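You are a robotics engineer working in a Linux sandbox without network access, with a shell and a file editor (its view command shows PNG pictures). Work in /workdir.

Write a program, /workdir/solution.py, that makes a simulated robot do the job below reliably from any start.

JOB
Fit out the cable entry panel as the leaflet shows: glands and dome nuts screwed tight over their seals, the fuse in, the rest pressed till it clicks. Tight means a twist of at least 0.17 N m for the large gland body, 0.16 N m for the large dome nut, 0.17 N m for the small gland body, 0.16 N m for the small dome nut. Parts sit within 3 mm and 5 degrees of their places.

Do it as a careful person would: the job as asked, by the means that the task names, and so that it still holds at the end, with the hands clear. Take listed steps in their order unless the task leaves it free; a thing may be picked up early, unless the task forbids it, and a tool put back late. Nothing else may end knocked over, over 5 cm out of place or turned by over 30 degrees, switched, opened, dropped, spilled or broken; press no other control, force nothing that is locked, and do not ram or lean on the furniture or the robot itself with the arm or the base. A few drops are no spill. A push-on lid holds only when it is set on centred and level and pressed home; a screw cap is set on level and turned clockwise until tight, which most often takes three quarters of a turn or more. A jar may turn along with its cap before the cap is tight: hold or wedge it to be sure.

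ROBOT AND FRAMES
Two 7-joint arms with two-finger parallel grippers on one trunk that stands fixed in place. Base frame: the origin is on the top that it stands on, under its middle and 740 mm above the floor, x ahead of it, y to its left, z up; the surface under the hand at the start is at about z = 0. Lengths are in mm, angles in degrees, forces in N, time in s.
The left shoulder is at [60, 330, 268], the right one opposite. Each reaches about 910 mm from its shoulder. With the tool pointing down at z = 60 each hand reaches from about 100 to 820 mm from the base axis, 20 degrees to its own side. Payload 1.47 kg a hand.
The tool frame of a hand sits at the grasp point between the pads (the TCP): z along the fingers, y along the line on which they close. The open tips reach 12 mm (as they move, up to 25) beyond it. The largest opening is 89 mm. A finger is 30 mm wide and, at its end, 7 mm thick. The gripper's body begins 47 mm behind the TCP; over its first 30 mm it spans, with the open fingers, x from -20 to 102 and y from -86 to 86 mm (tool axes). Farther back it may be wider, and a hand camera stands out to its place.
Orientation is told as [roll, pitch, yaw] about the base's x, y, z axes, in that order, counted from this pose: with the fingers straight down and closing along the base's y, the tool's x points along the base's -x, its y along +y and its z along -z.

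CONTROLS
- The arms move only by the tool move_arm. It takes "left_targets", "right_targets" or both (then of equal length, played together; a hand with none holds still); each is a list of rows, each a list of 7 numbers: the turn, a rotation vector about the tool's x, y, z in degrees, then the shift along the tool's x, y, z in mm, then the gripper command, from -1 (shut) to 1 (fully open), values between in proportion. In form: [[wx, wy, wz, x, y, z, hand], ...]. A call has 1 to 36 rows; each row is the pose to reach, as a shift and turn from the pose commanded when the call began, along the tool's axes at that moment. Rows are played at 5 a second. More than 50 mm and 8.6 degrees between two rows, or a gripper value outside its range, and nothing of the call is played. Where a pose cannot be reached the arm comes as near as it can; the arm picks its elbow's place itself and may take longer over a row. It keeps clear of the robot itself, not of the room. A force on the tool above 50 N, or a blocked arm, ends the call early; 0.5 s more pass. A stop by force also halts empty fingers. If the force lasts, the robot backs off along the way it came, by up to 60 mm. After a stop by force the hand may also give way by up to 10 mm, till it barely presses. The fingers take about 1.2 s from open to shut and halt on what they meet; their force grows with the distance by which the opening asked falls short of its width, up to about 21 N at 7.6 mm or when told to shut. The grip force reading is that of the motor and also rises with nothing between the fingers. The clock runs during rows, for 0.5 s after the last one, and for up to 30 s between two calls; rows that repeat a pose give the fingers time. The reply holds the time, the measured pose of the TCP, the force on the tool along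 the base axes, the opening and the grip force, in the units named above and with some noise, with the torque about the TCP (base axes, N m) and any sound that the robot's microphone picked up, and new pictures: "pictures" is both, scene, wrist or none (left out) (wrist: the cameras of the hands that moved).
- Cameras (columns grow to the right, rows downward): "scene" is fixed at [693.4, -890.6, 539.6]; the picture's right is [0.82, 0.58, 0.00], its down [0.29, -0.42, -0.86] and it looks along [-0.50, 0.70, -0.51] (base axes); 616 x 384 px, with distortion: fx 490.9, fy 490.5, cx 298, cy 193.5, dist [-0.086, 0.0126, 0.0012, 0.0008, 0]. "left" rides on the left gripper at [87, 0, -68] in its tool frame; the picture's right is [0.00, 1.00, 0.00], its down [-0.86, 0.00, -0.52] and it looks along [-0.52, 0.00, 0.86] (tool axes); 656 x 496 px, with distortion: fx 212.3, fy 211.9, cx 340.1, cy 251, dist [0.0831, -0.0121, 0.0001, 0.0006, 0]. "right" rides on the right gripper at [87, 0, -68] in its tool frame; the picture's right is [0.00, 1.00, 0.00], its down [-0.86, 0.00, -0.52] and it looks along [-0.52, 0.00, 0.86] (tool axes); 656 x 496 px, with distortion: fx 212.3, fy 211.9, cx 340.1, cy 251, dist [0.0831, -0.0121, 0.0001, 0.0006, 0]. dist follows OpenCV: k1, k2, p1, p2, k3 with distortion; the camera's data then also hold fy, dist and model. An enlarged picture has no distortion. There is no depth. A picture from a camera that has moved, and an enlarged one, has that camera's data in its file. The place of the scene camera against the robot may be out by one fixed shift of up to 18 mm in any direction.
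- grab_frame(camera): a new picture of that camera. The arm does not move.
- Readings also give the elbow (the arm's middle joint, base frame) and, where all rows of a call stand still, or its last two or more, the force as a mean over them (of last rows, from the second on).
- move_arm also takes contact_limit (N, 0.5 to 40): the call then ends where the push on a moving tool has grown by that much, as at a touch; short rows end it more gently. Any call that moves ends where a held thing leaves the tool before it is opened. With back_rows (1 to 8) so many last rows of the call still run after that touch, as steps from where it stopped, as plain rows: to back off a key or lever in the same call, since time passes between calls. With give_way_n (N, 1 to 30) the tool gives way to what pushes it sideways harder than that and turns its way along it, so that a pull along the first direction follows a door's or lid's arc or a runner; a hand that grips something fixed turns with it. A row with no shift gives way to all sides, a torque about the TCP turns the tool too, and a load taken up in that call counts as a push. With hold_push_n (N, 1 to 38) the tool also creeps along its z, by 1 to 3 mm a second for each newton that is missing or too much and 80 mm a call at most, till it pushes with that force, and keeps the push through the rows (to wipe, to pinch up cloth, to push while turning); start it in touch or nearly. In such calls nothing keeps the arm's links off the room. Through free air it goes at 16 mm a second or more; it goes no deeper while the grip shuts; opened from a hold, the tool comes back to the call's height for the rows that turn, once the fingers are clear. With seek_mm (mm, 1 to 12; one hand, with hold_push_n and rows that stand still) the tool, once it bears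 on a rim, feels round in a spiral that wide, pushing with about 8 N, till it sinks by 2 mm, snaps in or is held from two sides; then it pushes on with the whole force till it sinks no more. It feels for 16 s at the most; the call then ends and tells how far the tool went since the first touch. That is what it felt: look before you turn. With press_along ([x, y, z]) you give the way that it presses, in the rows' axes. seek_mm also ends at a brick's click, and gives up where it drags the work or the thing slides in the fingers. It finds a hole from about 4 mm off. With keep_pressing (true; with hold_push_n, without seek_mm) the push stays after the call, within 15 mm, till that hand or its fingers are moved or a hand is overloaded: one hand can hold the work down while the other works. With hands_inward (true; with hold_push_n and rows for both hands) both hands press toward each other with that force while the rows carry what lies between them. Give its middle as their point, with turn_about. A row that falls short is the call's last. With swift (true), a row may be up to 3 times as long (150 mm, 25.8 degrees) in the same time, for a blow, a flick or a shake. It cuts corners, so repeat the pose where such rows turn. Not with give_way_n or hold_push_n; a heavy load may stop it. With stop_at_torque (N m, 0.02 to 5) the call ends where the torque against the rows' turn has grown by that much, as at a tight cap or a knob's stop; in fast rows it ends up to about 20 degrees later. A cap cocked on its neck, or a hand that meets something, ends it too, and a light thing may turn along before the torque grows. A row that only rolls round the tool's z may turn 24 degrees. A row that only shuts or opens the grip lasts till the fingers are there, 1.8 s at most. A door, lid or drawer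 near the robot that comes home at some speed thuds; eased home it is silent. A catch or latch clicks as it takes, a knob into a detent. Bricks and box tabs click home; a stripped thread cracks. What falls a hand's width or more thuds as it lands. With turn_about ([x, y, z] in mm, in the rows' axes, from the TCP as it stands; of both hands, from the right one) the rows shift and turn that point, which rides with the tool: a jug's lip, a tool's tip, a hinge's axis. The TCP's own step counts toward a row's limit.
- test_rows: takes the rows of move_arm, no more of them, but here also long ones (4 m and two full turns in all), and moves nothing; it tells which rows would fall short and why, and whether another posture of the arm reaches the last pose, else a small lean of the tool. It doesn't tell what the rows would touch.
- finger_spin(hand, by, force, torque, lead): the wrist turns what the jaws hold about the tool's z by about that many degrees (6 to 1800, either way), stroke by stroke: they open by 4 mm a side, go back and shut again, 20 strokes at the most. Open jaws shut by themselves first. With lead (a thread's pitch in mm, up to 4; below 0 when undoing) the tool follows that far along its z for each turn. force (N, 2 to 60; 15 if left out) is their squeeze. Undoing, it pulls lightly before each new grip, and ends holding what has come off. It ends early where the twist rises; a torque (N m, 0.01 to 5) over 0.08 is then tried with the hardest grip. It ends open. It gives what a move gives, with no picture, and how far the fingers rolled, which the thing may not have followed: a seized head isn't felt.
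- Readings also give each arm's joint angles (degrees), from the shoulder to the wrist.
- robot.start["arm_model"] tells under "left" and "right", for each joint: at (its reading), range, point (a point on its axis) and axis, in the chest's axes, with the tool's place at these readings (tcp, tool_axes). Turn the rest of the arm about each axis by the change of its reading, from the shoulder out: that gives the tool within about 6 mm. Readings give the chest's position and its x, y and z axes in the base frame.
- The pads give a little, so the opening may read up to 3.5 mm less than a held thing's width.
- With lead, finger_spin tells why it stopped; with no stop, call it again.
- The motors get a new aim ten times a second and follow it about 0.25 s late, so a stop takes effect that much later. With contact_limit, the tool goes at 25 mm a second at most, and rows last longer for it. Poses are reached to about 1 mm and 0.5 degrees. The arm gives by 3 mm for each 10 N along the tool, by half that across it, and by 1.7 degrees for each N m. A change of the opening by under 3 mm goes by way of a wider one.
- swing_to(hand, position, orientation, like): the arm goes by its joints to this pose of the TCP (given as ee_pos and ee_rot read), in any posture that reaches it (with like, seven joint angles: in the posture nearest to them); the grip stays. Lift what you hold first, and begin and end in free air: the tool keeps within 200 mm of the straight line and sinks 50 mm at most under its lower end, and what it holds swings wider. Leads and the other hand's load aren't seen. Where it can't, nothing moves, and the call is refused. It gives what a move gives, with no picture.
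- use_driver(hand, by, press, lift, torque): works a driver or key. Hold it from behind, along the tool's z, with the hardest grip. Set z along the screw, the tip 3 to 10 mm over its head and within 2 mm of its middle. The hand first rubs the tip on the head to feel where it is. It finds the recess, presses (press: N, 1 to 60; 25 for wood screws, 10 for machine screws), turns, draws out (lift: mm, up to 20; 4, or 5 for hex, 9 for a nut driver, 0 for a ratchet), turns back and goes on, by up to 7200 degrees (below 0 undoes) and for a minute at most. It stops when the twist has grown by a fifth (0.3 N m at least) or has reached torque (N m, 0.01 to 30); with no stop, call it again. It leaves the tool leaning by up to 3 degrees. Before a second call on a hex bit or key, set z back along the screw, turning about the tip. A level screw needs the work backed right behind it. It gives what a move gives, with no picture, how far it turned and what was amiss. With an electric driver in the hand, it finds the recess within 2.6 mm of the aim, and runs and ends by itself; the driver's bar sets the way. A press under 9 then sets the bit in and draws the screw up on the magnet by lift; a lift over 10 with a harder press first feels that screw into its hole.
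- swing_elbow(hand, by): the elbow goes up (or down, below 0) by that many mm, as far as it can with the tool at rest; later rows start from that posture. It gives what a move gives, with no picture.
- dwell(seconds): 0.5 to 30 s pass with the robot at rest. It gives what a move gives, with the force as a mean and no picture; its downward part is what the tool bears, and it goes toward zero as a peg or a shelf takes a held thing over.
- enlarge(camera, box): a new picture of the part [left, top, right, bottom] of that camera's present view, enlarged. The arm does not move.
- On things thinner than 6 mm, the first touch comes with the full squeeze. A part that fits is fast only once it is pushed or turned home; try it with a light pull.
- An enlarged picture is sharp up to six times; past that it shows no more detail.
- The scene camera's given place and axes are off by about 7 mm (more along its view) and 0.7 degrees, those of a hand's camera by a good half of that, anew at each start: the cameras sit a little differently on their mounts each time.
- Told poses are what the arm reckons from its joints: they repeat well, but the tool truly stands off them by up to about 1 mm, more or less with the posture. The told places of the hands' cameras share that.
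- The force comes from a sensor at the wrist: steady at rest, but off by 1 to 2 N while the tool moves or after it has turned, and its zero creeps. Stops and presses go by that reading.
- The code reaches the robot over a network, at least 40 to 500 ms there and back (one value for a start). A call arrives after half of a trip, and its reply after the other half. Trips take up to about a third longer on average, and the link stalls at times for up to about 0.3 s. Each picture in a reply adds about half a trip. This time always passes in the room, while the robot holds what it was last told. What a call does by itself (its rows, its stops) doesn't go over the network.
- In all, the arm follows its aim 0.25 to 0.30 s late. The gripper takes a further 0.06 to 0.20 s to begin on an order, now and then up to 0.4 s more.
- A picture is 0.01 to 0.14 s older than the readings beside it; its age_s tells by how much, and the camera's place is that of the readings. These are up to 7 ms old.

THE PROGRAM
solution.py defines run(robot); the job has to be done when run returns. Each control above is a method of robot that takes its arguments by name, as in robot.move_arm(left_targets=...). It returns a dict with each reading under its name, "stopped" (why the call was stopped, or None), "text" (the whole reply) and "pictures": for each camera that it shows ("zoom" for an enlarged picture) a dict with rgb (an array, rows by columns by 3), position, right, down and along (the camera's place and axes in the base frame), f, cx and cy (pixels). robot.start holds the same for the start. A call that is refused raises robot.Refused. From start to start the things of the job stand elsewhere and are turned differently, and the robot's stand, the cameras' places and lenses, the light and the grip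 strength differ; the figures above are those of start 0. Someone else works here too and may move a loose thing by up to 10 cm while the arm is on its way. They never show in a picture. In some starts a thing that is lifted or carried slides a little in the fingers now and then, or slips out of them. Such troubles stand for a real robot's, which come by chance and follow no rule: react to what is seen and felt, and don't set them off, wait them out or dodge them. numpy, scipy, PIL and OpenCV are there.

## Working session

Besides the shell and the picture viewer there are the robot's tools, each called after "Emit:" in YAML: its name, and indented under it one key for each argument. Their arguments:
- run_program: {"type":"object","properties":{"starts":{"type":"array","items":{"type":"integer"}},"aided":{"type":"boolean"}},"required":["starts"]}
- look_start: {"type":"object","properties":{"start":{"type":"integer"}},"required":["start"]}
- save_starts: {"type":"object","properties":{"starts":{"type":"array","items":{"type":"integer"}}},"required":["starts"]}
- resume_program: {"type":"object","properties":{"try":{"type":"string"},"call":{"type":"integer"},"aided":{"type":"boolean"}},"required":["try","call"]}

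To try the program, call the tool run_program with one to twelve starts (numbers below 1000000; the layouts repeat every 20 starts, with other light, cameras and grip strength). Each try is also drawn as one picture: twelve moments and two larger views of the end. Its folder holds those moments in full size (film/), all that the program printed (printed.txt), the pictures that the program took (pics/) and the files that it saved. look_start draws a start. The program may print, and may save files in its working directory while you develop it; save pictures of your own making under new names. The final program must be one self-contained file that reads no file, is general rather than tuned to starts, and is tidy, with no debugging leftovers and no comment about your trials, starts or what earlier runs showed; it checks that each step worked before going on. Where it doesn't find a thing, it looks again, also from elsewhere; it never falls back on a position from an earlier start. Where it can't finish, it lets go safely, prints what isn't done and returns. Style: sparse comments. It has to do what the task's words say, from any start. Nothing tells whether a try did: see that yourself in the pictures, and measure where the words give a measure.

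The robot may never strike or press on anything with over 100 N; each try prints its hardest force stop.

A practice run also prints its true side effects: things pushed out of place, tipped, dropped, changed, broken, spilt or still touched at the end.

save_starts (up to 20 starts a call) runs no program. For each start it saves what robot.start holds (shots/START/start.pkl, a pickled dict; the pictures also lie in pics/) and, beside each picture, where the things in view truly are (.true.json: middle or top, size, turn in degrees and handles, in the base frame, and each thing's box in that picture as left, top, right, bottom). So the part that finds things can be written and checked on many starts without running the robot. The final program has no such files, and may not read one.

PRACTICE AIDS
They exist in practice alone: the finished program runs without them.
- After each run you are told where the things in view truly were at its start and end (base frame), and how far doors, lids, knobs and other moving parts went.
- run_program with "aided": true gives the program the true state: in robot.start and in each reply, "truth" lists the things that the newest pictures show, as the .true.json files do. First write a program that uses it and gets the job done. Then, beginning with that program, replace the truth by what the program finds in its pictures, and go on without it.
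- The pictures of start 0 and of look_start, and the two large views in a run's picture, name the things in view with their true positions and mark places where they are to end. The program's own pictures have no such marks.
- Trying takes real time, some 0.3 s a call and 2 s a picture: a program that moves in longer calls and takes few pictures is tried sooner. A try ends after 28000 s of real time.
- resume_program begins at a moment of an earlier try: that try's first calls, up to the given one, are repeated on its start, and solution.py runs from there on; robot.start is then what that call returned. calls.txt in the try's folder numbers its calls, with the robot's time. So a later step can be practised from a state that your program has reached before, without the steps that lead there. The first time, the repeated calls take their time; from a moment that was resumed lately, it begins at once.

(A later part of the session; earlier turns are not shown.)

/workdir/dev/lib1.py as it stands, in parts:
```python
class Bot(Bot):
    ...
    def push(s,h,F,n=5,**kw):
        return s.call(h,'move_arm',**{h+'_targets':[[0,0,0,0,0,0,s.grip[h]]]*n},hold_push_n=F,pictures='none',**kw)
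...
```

Emit:
run_program:
  starts: [104,103,107]

```text
start 104: the program ran to its end; ended at 346 s after 530 calls; force stops 0; side effects: entry cap is still touched; picture: runs/021_start104/film.png
truly, at the start (base frame, mm): red gland seal middle [124.0, -61.0, 11.0], turned -48.0 degrees; blue gland seal middle [79.0, 60.0, 11.0], turned -17.0 degrees; fuse middle [475.0, -161.0, 20.0], turned -42.0 degrees; large gland body middle [276.0, 0.0, 16.0], turned 1.0 degrees; large dome nut middle [235.0, 121.0, 11.0], turned -15.0 degrees; small gland body middle [116.0, 23.0, 16.0], turned -18.0 degrees; small dome nut middle [277.0, 192.0, 11.0], turned -26.0 degrees; mains inlet middle [461.0, -306.0, 14.0], turned 15.0 degrees; green indicator middle [504.0, -188.0, 22.0], turned -42.0 degrees; white grommet middle [469.0, -379.0, 9.0], turned -48.0 degrees; fuse holder middle [445.0, -135.0, 20.0], turned -42.0 degrees; fuse cap middle [397.0, -303.0, 7.0], turned -51.0 degrees; leaflet middle [591.0, 34.0, 133.0], turned -33.0 degrees; parts block middle [475.0, -161.0, 8.0], turned -42.0 degrees
truly, at the end (base frame, mm): red gland seal middle [124.0, -61.0, 11.0], turned -48.0 degrees; blue gland seal middle [79.0, 60.0, 11.0], turned -17.0 degrees; fuse middle [302.0, -175.0, 50.0], turned -31.0 degrees; large gland body middle [276.0, 0.0, 16.0], turned 1.0 degrees; large dome nut middle [235.0, 121.0, 11.0], turned -15.0 degrees; small gland body middle [116.0, 23.0, 16.0], turned -18.0 degrees; small dome nut middle [277.0, 192.0, 11.0], turned -26.0 degrees; mains inlet middle [461.0, -306.0, 14.0], turned 15.0 degrees; green indicator middle [504.0, -188.0, 22.0], turned -42.0 degrees; white grommet middle [469.0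, -379.0, 9.0], turned -48.0 degrees; fuse holder middle [303.0, -175.0, 41.0], turned -40.0 degrees; fuse cap middle [302.0, -175.0, 67.0], turned -14.0 degrees; parts block middle [474.0, -162.0, 8.0], turned -42.0 degrees; leaflet middle [591.0, 34.0, 133.0], turned -33.0 degrees

start 103: the program ran to its end; ended at 655 s after 637 calls; force stops 0; side effects: entry cap is still touched; picture: runs/021_start103/film.png
truly, at the start (base frame, mm): red gland seal middle [159.0, 1.0, 11.0], turned -26.0 degrees; blue gland seal middle [184.0, 57.0, 11.0], turned -58.0 degrees; fuse middle [579.0, -336.0, 20.0], turned -33.0 degrees; large gland body middle [95.0, -70.0, 16.0], turned -24.0 degrees; large dome nut middle [231.0, -9.0, 11.0], turned -48.0 degrees; small gland body middle [29.0, -124.0, 16.0], turned -14.0 degrees; small dome nut middle [274.0, 93.0, 11.0], turned 12.0 degrees; mains inlet middle [340.0, -431.0, 14.0], turned -44.0 degrees; green indicator middle [613.0, -358.0, 22.0], turned -33.0 degrees; white grommet middle [530.0, -380.0, 9.0], turned -60.0 degrees; fuse holder middle [546.0, -314.0, 20.0], turned -33.0 degrees; fuse cap middle [435.0, -356.0, 7.0], turned -23.0 degrees; leaflet middle [505.0, -44.0, 133.0], turned -42.0 degrees; parts block middle [579.0, -336.0, 8.0], turned -33.0 degrees
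truly, at the end (base frame, mm): red gland seal middle [159.0, 1.0, 11.0], turned -26.0 degrees; fuse middle [302.0, -246.0, 50.0], turned 84.0 degrees; large gland body middle [95.0, -70.0, 16.0], turned -24.0 degrees; large dome nut middle [231.0, -9.0, 11.0], turned -48.0 degrees; small gland body middle [29.0, -124.0, 16.0], turned -14.0 degrees; small dome nut middle [274.0, 93.0, 11.0], turned 12.0 degrees; mains inlet middle [340.0, -431.0, 14.0], turned -44.0 degrees; green indicator middle [612.0, -359.0, 22.0], turned -32.0 degrees; white grommet middle [530.0, -380.0, 9.0], turned -60.0 degrees; fuse holder middle [303.0, -246.0, 41.0], turned -13.0 degrees; fuse cap middle [302.0, -245.0, 67.0], turned 4.0 degrees; leaflet middle [505.0, -44.0, 133.0], turned -42.0 degrees; parts block middle [578.0, -337.0, 8.0], turned -33.0 degrees
fuse: it does not go into its place; trying again
fuse: it does not go into its place; trying again

start 107: the program ran to its end; ended at 325 s after 548 calls; force stops 0; side effects: entry cap is still touched; picture: runs/021_start107/film.png
truly, at the start (base frame, mm): red gland seal middle [459.0, 310.0, 11.0], turned -99.0 degrees; blue gland seal middle [506.0, 261.0, 11.0], turned -170.0 degrees; large gland body middle [319.0, 388.0, 16.0], turned -100.0 degrees; large dome nut middle [484.0, 165.0, 11.0], turned -133.0 degrees; small gland body middle [475.0, 506.0, 16.0], turned -93.0 degrees; small dome nut middle [547.0, 201.0, 11.0], turned -74.0 degrees; mains inlet middle [144.0, 47.0, 14.0], turned -99.0 degrees; green indicator middle [214.0, -92.0, 22.0], turned -115.0 degrees; white grommet middle [138.0, -37.0, 9.0], turned -143.0 degrees; fuse holder middle [249.0, -20.0, 20.0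], turned -115.0 degrees; leaflet middle [562.0, 5.0, 133.0], turned -136.0 degrees; parts block middle [231.0, -56.0, 8.0], turned -115.0 degrees
truly, at the end (base frame, mm): red gland seal middle [459.0, 310.0, 11.0], turned -99.0 degrees; blue gland seal middle [506.0, 261.0, 11.0], turned -170.0 degrees; fuse middle [248.0, 193.0, 51.0], turned -93.0 degrees; large gland body middle [319.0, 388.0, 16.0], turned -100.0 degrees; large dome nut middle [484.0, 165.0, 11.0], turned -133.0 degrees; small gland body middle [475.0, 506.0, 16.0], turned -93.0 degrees; small dome nut middle [547.0, 201.0, 11.0], turned -74.0 degrees; mains inlet middle [144.0, 47.0, 14.0], turned -99.0 degrees; green indicator middle [214.0, -92.0, 22.0], turned -115.0 degrees; white grommet middle [138.0, -37.0, 9.0], turned -143.0 degrees; fuse holder middle [249.0, 192.0, 41.0], turned -94.0 degrees; fuse cap middle [247.0, 193.0, 67.0], turned -110.0 degrees; parts block middle [231.0, -55.0, 8.0], turned -115.0 degrees; leaflet middle [562.0, 5.0, 133.0], turned -136.0 degrees
fuse: it is no longer where it was seen; trying again
```

```bash
cd /workdir && grep -E '^[0-9]+ (AZ|elbow|r |right hand|left hand)' runs/021_start104/log.txt | cut -c1-330; grep -E '^[0-9]+ X' runs/021_start104/log.txt | cut -d' ' -f3- | awk 'NR<=22 || (NR>44 && NR<=60)' | cut -c1-110
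```

```text
57 AZ -88 [57.3,-43.8,31.1,162.4,24.6,59.4,-20.2]
57 r 110 0:bbbbbbb 12:bjjjjjb 22:bYYYYYb 32:bYYYYYb
57 right hand would fall short: row 4, 5, 6 (row 4: joint 2, 4 at its end (1 is at the shoulder); short by 5.0 mm and 0.0 degrees; another posture of the arm reaches the last pose)
57 r 138 0:jjjjjjj 12:jbYYYbj 22:jYYYYYj 32:YYYYYYY
57 r 165 0:jjjjjjj 12:bYYYYYY 22:YYYYYYY 32:YYYYbYb
57 r 190 0:bYYYYYY 12:YYYYbYY 22:YYYYbbb 32:YYYYbbb
79 elbow [-197.9,-401.9,398.0] [25.0,-69.3,56.7,158.6,52.3,81.9,-45.0] [-0.18,0.6,0.15]
79 r 110 0:bbbbbbb
79 right hand would fall short: row 4, 5, 6 (row 4: joint 2, 4 at its end (1 is at the shoulder); short by 5.0 mm and 0.0 degrees; another posture of the arm reaches the last pose)
79 r 138 0:jjjjjjj
79 r 165 0:jjjjjjj
79 r 190 0:bbbbbbY
85 elbow [-237.6,-332.9,275.0] [9.4,-93.7,60.3,156.1,63.9,105.0,-57.2] [-0.28,0.5,-0.05]
85 r 110 0:bbbbbbb
85 right hand would fall short: row 4, 5, 6 (row 4: joint 2, 4 at its end (1 is at the shoulder); short by 5.0 mm and 0.0 degrees; another posture of the arm reaches the last pose)
85 r 138 0:bbjjjjj
85 r 165 0:bbbjjjj
85 r 190 0:bbbbbbb
92 elbow [29.1,-469.2,530.1] [80.3,-38.5,7.8,163.3,6.1,55.0,-5.0]
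98 AZ -60 [65.7,-38.6,-5.9,163.4,-4.5,55.0,3.7]
98 r 110 0:bbbbbbb 12:bjjjjjb 22:bbYYYYb 32:bYYYYYb
98 right hand would fall short: row 4, 5, 6 (row 4: joint 2, 4 at its end (1 is at the shoulder); short by 5.0 mm and 0.0 degrees; another posture of the arm reaches the last pose)
98 r 138 0:jjjjjjj 12:jbYYYbj 22:jYYYYYj 32:YYYYYYY
98 r 165 0:jjjjjjj 12:bYYYYYY 22:YYYYYYY 32:YYYYYYY
98 r 190 0:YYYYYYY 12:YYYYYYY 22:YYYYYYY 32:YYYYYYY
121 elbow [235.0,-529.0,405.1] [121.8,-68.0,-56.3,158.8,-51.3,80.5,44.1] [0.07,0.42,-0.17]
121 r 110 0:bbbbbbb
121 right hand would fall short: row 4, 5, 6 (row 4: joint 2, 4 at its end (1 is at the shoulder); short by 5.0 mm and 0.0 degrees; another posture of the arm reaches the last pose)
121 r 138 0:jjjjjjj
121 r 165 0:jjjjjjj
121 r 190 0:YYYYYYY
127 elbow [307.0,-495.1,284.0] [137.4,-92.0,-60.3,156.3,-63.1,103.2,56.5] [0.07,0.12,0.03]
127 r 110 0:bbbbbbb
127 right hand would fall short: row 4, 5, 6 (row 4: joint 2, 4 at its end (1 is at the shoulder); short by 5.0 mm and 0.0 degrees; another posture of the arm reaches the last pose)
127 r 138 0:jjjjjjj
127 r 165 0:jjjjjjj
127 r 190 0:YYYYYYY
134 elbow [16.8,-466.8,529.0] [69.1,-38.8,-9.4,163.4,-7.2,55.3,5.8]
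near foot 58.56 F [0.8,-0.6,0.4] M [0.07,0.1,-0.01] o 15.6 []
down foot 58.16 F [0.5,-0.6,0.4] M [0.05,0.09,-0.02] o 15.6 []
down foot 57.86 F [0.3,-1.2,2.9] M [0.05,0.14,-0.01] o 15.6 []
down foot 57.76 F [-0.9,-1.7,5.6] M [0.01,0.15,-0.01] o 15.6 []
down foot 57.66 F [-2.1,-2.6,8.2] M [0.01,0.17,-0.01] o 15.6 []
down foot 56.76 F [-3.7,-4.1,9.5] M [-0.01,0.21,-0.04] o 15.6 [snap]
down foot 56.56 F [-3.4,-3.6,11.0] M [-0.02,0.22,-0.04] o 15.6 []
down foot 55.96 F [-4.2,-4.1,12.8] M [-0.05,0.21,-0.03] o 15.6 []
down foot 54.86 F [-4.0,-4.4,13.7] M [-0.09,0.23,-0.02] o 15.6 []
down foot 53.86 F [-3.8,-7.3,14.6] M [-0.12,0.22,-0.01] o 15.6 []
up foot 53.86 F [-3.1,-3.4,10.6] M [-0.06,0.21,0.0] o 15.6 []
up foot 53.76 F [-1.6,-5.4,9.2] M [-0.14,0.17,0.0] o 15.6 []
up foot 53.86 F [0.7,-4.0,3.6] M [-0.09,0.09,-0.02] o 15.6 []
up foot 53.86 F [1.7,-3.1,1.2] M [-0.09,0.08,-0.02] o 15.6 []
up foot 54.76 F [0.9,-2.4,0.8] M [-0.01,0.05,-0.02] o 15.6 [pop]
up foot 55.86 F [0.8,-1.5,-0.1] M [0.06,0.08,-0.02] o 15.6 []
up foot 56.96 F [0.6,-0.9,0.0] M [0.04,0.07,-0.01] o 15.6 []
up foot 57.66 F [1.0,-0.5,0.0] M [0.06,0.13,-0.01] o 15.6 []
up foot 58.66 F [0.6,-0.7,0.2] M [0.08,0.06,-0.02] o 15.6 []
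up foot 59.66 F [0.4,-0.7,0.1] M [0.08,0.04,-0.02] o 15.6 []
up foot 60.56 F [0.7,-0.9,-0.2] M [0.1,0.09,-0.02] o 15.6 []
up foot 62.56 F [0.5,-0.2,0.4] M [0.01,0.05,-0.01] o 15.6 []
near foot 57.56 F [0.2,-0.3,-0.3] M [0.04,0.02,0.02] o 15.6 []
hold4 foot 54.66 F [0.5,-2.0,4.6] M [0.05,0.03,0.01] o 15.6 []
hold6 foot 54.66 F [0.4,-1.9,4.4] M [0.04,0.04,0.01] o 15.6 []
hold8 foot 53.76 F [-2.6,-2.3,8.3] M [-0.05,0.11,0.01] o 15.6 []
hold10 foot 53.76 F [-2.8,-2.3,8.4] M [-0.07,0.11,0.0] o 15.6 []
hold12 foot 53.76 F [-1.7,-2.6,10.0] M [-0.14,0.09,0.0] o 15.6 []
hold15 foot 53.66 F [-3.3,-4.1,15.2] M [-0.15,0.2,0.0] o 15.6 []
hold18 foot 53.66 F [-4.3,-4.7,17.8] M [-0.17,0.22,-0.01] o 15.6 []
hold22 foot 53.56 F [-5.5,-5.5,20.6] M [-0.25,0.29,0.0] o 15.6 [snap]
hold10 foot 53.76 F [-0.6,-2.4,9.6] M [-0.15,0.22,0.0] o 15.6 [pop]
hold4 foot 53.86 F [1.1,-1.2,4.5] M [-0.03,0.03,0.01] o 15.6 []
up foot 53.86 F [0.3,-0.5,3.2] M [-0.05,0.11,0.0] o 15.6 []
up foot 53.86 F [0.1,-0.4,-0.1] M [-0.01,0.02,0.01] o 15.6 []
up foot 55.66 F [0.2,-0.5,-0.6] M [0.01,0.0,0.01] o 15.6 []
up foot 56.76 F [0.0,-0.7,-0.3] M [0.07,-0.02,0.0] o 15.6 []
up foot 57.36 F [0.2,-0.2,-0.5] M [0.0,0.02,0.0] o 15.6 []
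```

```bash
cd /workdir && for s in 104 103 107; do echo $s; grep -E '^[0-9]+ X' runs/021_start$s/log.txt | cut -d' ' -f3- | grep -B1 -E "snap|pop" | cut -c1-110; done
```

```text
104
down foot 57.66 F [-2.1,-2.6,8.2] M [0.01,0.17,-0.01] o 15.6 []
down foot 56.76 F [-3.7,-4.1,9.5] M [-0.01,0.21,-0.04] o 15.6 [snap]
--
up foot 53.86 F [1.7,-3.1,1.2] M [-0.09,0.08,-0.02] o 15.6 []
up foot 54.76 F [0.9,-2.4,0.8] M [-0.01,0.05,-0.02] o 15.6 [pop]
--
hold18 foot 53.66 F [-4.3,-4.7,17.8] M [-0.17,0.22,-0.01] o 15.6 []
hold22 foot 53.56 F [-5.5,-5.5,20.6] M [-0.25,0.29,0.0] o 15.6 [snap]
hold10 foot 53.76 F [-0.6,-2.4,9.6] M [-0.15,0.22,0.0] o 15.6 [pop]
--
hold15 foot 53.46 F [-2.1,-4.0,13.3] M [-0.14,0.04,0.01] o 15.6 []
hold18 foot 53.46 F [-4.0,-5.7,18.9] M [-0.17,0.16,-0.01] o 15.6 [snap]
--
hold10 foot 53.46 F [-0.9,-3.3,10.5] M [-0.12,0.04,-0.03] o 15.6 []
hold4 foot 53.56 F [1.5,-1.4,4.9] M [-0.14,-0.01,0.01] o 15.6 [pop]
103
down foot 56.92 F [-1.6,-0.5,5.7] M [0.0,0.08,0.0] o 16.1 []
down foot 55.92 F [-3.6,-0.9,7.2] M [-0.03,0.13,-0.02] o 15.6 [snap]
--
down foot 55.72 F [-4.6,-1.7,11.6] M [-0.06,0.14,-0.02] o 15.6 []
down foot 55.42 F [-3.7,-1.4,11.9] M [-0.08,0.19,-0.01] o 15.6 [pop]
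--
hold18 foot 54.32 F [-6.2,-3.3,17.4] M [-0.09,0.2,-0.02] o 15.6 []
hold22 foot 53.12 F [-8.3,-4.3,21.5] M [-0.12,0.21,-0.03] o 15.6 [snap]
--
hold4 foot 53.22 F [-1.4,-0.5,3.4] M [-0.07,0.08,-0.01] o 15.6 []
up foot 53.32 F [0.1,-0.1,0.2] M [-0.01,0.06,0.0] o 15.6 [pop]
--
hold6 foot 54.22 F [-1.8,-1.7,5.5] M [-0.05,-0.01,0.0] o 15.6 []
hold8 foot 53.42 F [-1.4,-2.4,5.7] M [-0.1,0.02,0.0] o 15.6 [snap]
--
hold22 foot 53.22 F [-8.5,-7.3,20.5] M [-0.17,0.18,-0.01] o 15.6 []
hold10 foot 52.92 F [-2.4,-1.7,9.5] M [-0.09,0.13,0.0] o 15.6 [pop]
107
down foot 57.45 F [-0.6,0.4,5.4] M [0.13,0.1,0.01] o 15.7 []
down foot 56.65 F [-2.2,1.8,7.1] M [0.16,0.13,0.02] o 15.7 [snap]
--
down foot 56.35 F [-5.2,3.5,14.3] M [0.21,0.14,0.01] o 15.7 []
down foot 56.05 F [-4.9,3.6,15.6] M [0.19,0.06,0.01] o 15.7 [pop]
--
hold18 foot 54.55 F [-3.5,5.8,17.7] M [0.19,0.15,0.0] o 15.7 []
hold22 foot 53.25 F [-6.6,7.8,22.7] M [0.19,0.15,0.0] o 15.7 [snap]
hold10 foot 53.25 F [-1.7,2.9,10.9] M [0.17,0.07,0.0] o 15.7 [pop]
--
up foot 55.55 F [0.2,0.7,0.6] M [-0.02,-0.07,0.0] o 15.7 []
up foot 56.35 F [-0.1,0.1,0.2] M [0.01,0.06,0.0] o 15.7 [pop]
up foot 57.35 F [-0.5,0.4,0.3] M [-0.03,0.01,0.0] o 15.7 []
near foot 56.95 F [1.3,-0.8,0.5] M [0.11,0.08,0.01] o 15.7 [snap]
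--
hold15 foot 53.15 F [-3.8,1.0,16.6] M [0.19,0.2,0.04] o 15.7 []
hold18 foot 53.35 F [-3.5,2.4,17.0] M [0.18,0.14,0.02] o 15.7 [snap]
--
hold10 foot 53.25 F [1.6,3.8,12.6] M [0.23,0.01,-0.01] o 15.7 []
hold4 foot 53.25 F [3.0,0.2,2.7] M [0.09,-0.01,0.0] o 15.7 [pop]
```

```bash
cd /workdir
awk '/===== fuse$/{f=1} f' runs/021_start103/log.txt | grep -E "in hand|socket|inserted|SETB|contact_limit:4.5|low|examine" | cut -c1-150 | head -44; grep -E " low|examine|SETB" runs/021_start107/log.txt | cut -c1-150
```

```text
264  examine [580.74,-335.75,4.0] fuse 0.84 
268  low 0.83 [0.04,-0.0,0.02] 
279  in hand 0.86 [-0.66,0.32,-0.46] [-0.62,-0.41,0.01] 
279  socket 0.97 [-0.14,-0.11,0.0] [-0.79,-0.74,-20.0]
283    move 26 {contact_limit:4.5} p[303.1,-245.4,102.8] e[-0.07,0.34,19.35] yaw199.1 F[-0.4,-0.2,0.1] M0.00 o6.5 q7 15.3 stopped in row 8 (): the for
283  inserted 17.84 []
285  in hand 0.82 [-0.12,0.01,-0.04] [0.06,-0.26,0.01] 
285  socket 0.97 [0.3,0.13,0.0] [-0.35,-0.5,-20.0]
289    move 26 {contact_limit:4.5} p[303.4,-245.7,102.4] e[-0.04,0.02,18.98] yaw199.1 F[-0.3,-0.1,-0.1] M0.00 o6.5 q7 15.1 stopped in row 8 (): the fo
289  inserted 17.48 []
291  in hand 0.86 [-0.14,0.0,-0.11] [1.05,-0.03,0.01] 
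291  socket 0.97 [0.21,-0.17,0.0] [-0.43,-0.8,-20.0]
296    move 26 {contact_limit:4.5} p[303.6,-244.9,103.0] e[0.4,-0.03,19.67] yaw199.6 F[-0.1,-0.2,0.2] M0.00 o6.5 q7 15.1 stopped in row 8 (): the forc
296  inserted 18.19 []
297  in hand 0.84 [-0.04,-0.12,-0.02] [0.28,-0.09,0.0] 
297  socket 0.96 [0.32,-0.09,0.0] [-0.33,-0.72,-20.0]
301    move 25 {contact_limit:4.5} p[303.1,-245.2,102.1] e[0.02,-0.24,18.78] yaw199.2 F[-0.1,0.0,0.1] M0.00 o6.5 q7 16.0 stopped in row 7 (): the forc
301  inserted 17.29 []
303 SETBACK fuse it does not go into its place
353  examine [579.74,-335.75,4.0] fuse 0.88 
358  low 0.91 [-0.03,-0.0,0.0] 
368  in hand 0.82 [-0.14,-0.07,-0.06] [0.21,-0.21,0.0] 
368  socket 0.96 [-0.17,-0.09,0.0] [-0.82,-0.72,-20.0]
372    move 25 {contact_limit:4.5} p[302.2,-245.5,102.6] e[0.11,0.24,19.49] yaw184.3 F[0.0,-0.2,0.0] M0.01 o6.5 q7 26.9 stopped in row 7 (): the force
372  inserted 18.0 []
374  in hand 0.87 [-0.18,0.16,-0.11] [0.79,-0.17,0.01] 
374  socket 0.97 [0.25,0.16,0.0] [-0.4,-0.47,-20.0]
378    move 26 {contact_limit:4.5} p[302.5,-244.8,102.7] e[-0.1,-0.03,19.7] yaw184.3 F[0.0,0.1,0.0] M0.00 o6.5 q7 27.9 stopped in row 8 (): the force 
378  inserted 18.22 []
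380  in hand 0.91 [-0.13,0.05,-0.06] [-0.07,-0.21,0.0] 
380  socket 0.96 [0.18,-0.24,0.0] [-0.46,-0.87,-20.0]
384    move 25 {contact_limit:4.5} p[302.8,-244.5,102.7] e[0.27,0.52,19.76] yaw184.3 F[-0.2,-0.1,0.0] M0.00 o6.5 q7 27.7 stopped in row 6 (): the forc
384  inserted 18.27 []
386  in hand 0.89 [-0.08,-0.04,-0.01] [0.04,-0.22,-0.0] 
386  socket 0.96 [0.4,0.04,0.0] [-0.24,-0.59,-20.0]
390    move 26 {contact_limit:4.5} p[302.6,-245.3,102.3] e[0.13,-0.46,19.36] yaw184.3 F[-0.1,0.3,-0.1] M0.00 o6.5 q7 27.7 stopped in row 8 (): the for
390  inserted 17.88 []
392 SETBACK fuse it does not go into its place
441  examine [577.74,-335.75,4.0] fuse 0.9 
445  low 0.92 [-0.02,0.01,0.0] 
456  in hand 0.91 [-0.45,0.04,-0.26] [0.08,-0.48,0.01] 
456  socket 0.96 [-0.11,0.13,0.0] [-0.76,-0.5,-20.0]
460    move 26 {contact_limit:4.5} p[301.8,-245.0,102.9] e[-0.03,0.45,20.08] yaw184.0 F[-0.1,-0.4,0.3] M0.01 o6.0 q7 23.8 stopped in row 7 (): the for
460  inserted 18.58 []
108  examine [250.98,-18.77,4.0] fuse holder 0.97 
112  low 0.89 [-0.16,0.0,-0.03] 
133  examine [232.82,-52.41,4.0] fuse 0.65 
136  low 0.15 [0.25,0.08,0.01] 
136 SETBACK fuse it is no longer where it was seen
164  examine [231.82,-56.41,4.0] fuse 0.76 
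167  low 0.73 [0.0,0.04,0.0] 
187  examine [209.06,14.23,0.0] fuse cap 0.69 
191  low 0.78 [0.03,-0.03,0.03] 
```

```bash
cd /workdir && wc -l src/* dev/*.py
```

```text
   111 src/a_base.py
   129 src/b_view.py
   142 src/c_panel.py
   123 src/d_shape.py
    45 src/e_parts.py
    82 src/f_room.py
   140 src/g_arm.py
   101 src/g_table.py
   171 src/h_cell.py
   378 src/i_job.py
    20 src/z_run.py
    13 dev/col.py
     6 dev/ed.py
    19 dev/fitpanel.py
    63 dev/fitpanel2.py
    42 dev/hooks.py
    23 dev/layouts.py
    55 dev/lib0.py
    26 dev/lib1.py
    10 dev/lib2.py
    66 dev/m0.py
     2 dev/mode.py
    14 dev/mont.py
    20 dev/p1.py
    43 dev/p2.py
    12 dev/short.py
    18 dev/snaps.py
    17 dev/t1.py
    22 dev/t10.py
     9 dev/t11.py
    13 dev/t12.py
    15 dev/t13.py
     9 dev/t14.py
    21 dev/t15.py
    14 dev/t16.py
     8 dev/t17.py
    18 dev/t18.py
    54 dev/t2.py
    17 dev/t3.py
    11 dev/t4.py
    46 dev/t5.py
    13 dev/t6.py
     6 dev/t7.py
    23 dev/t8.py
    17 dev/t9.py
    44 dev/vis.py
    46 dev/x1.py
    27 dev/x_data.py
    41 dev/x_survey.py
    53 dev/x_thread.py
  2418 total
```

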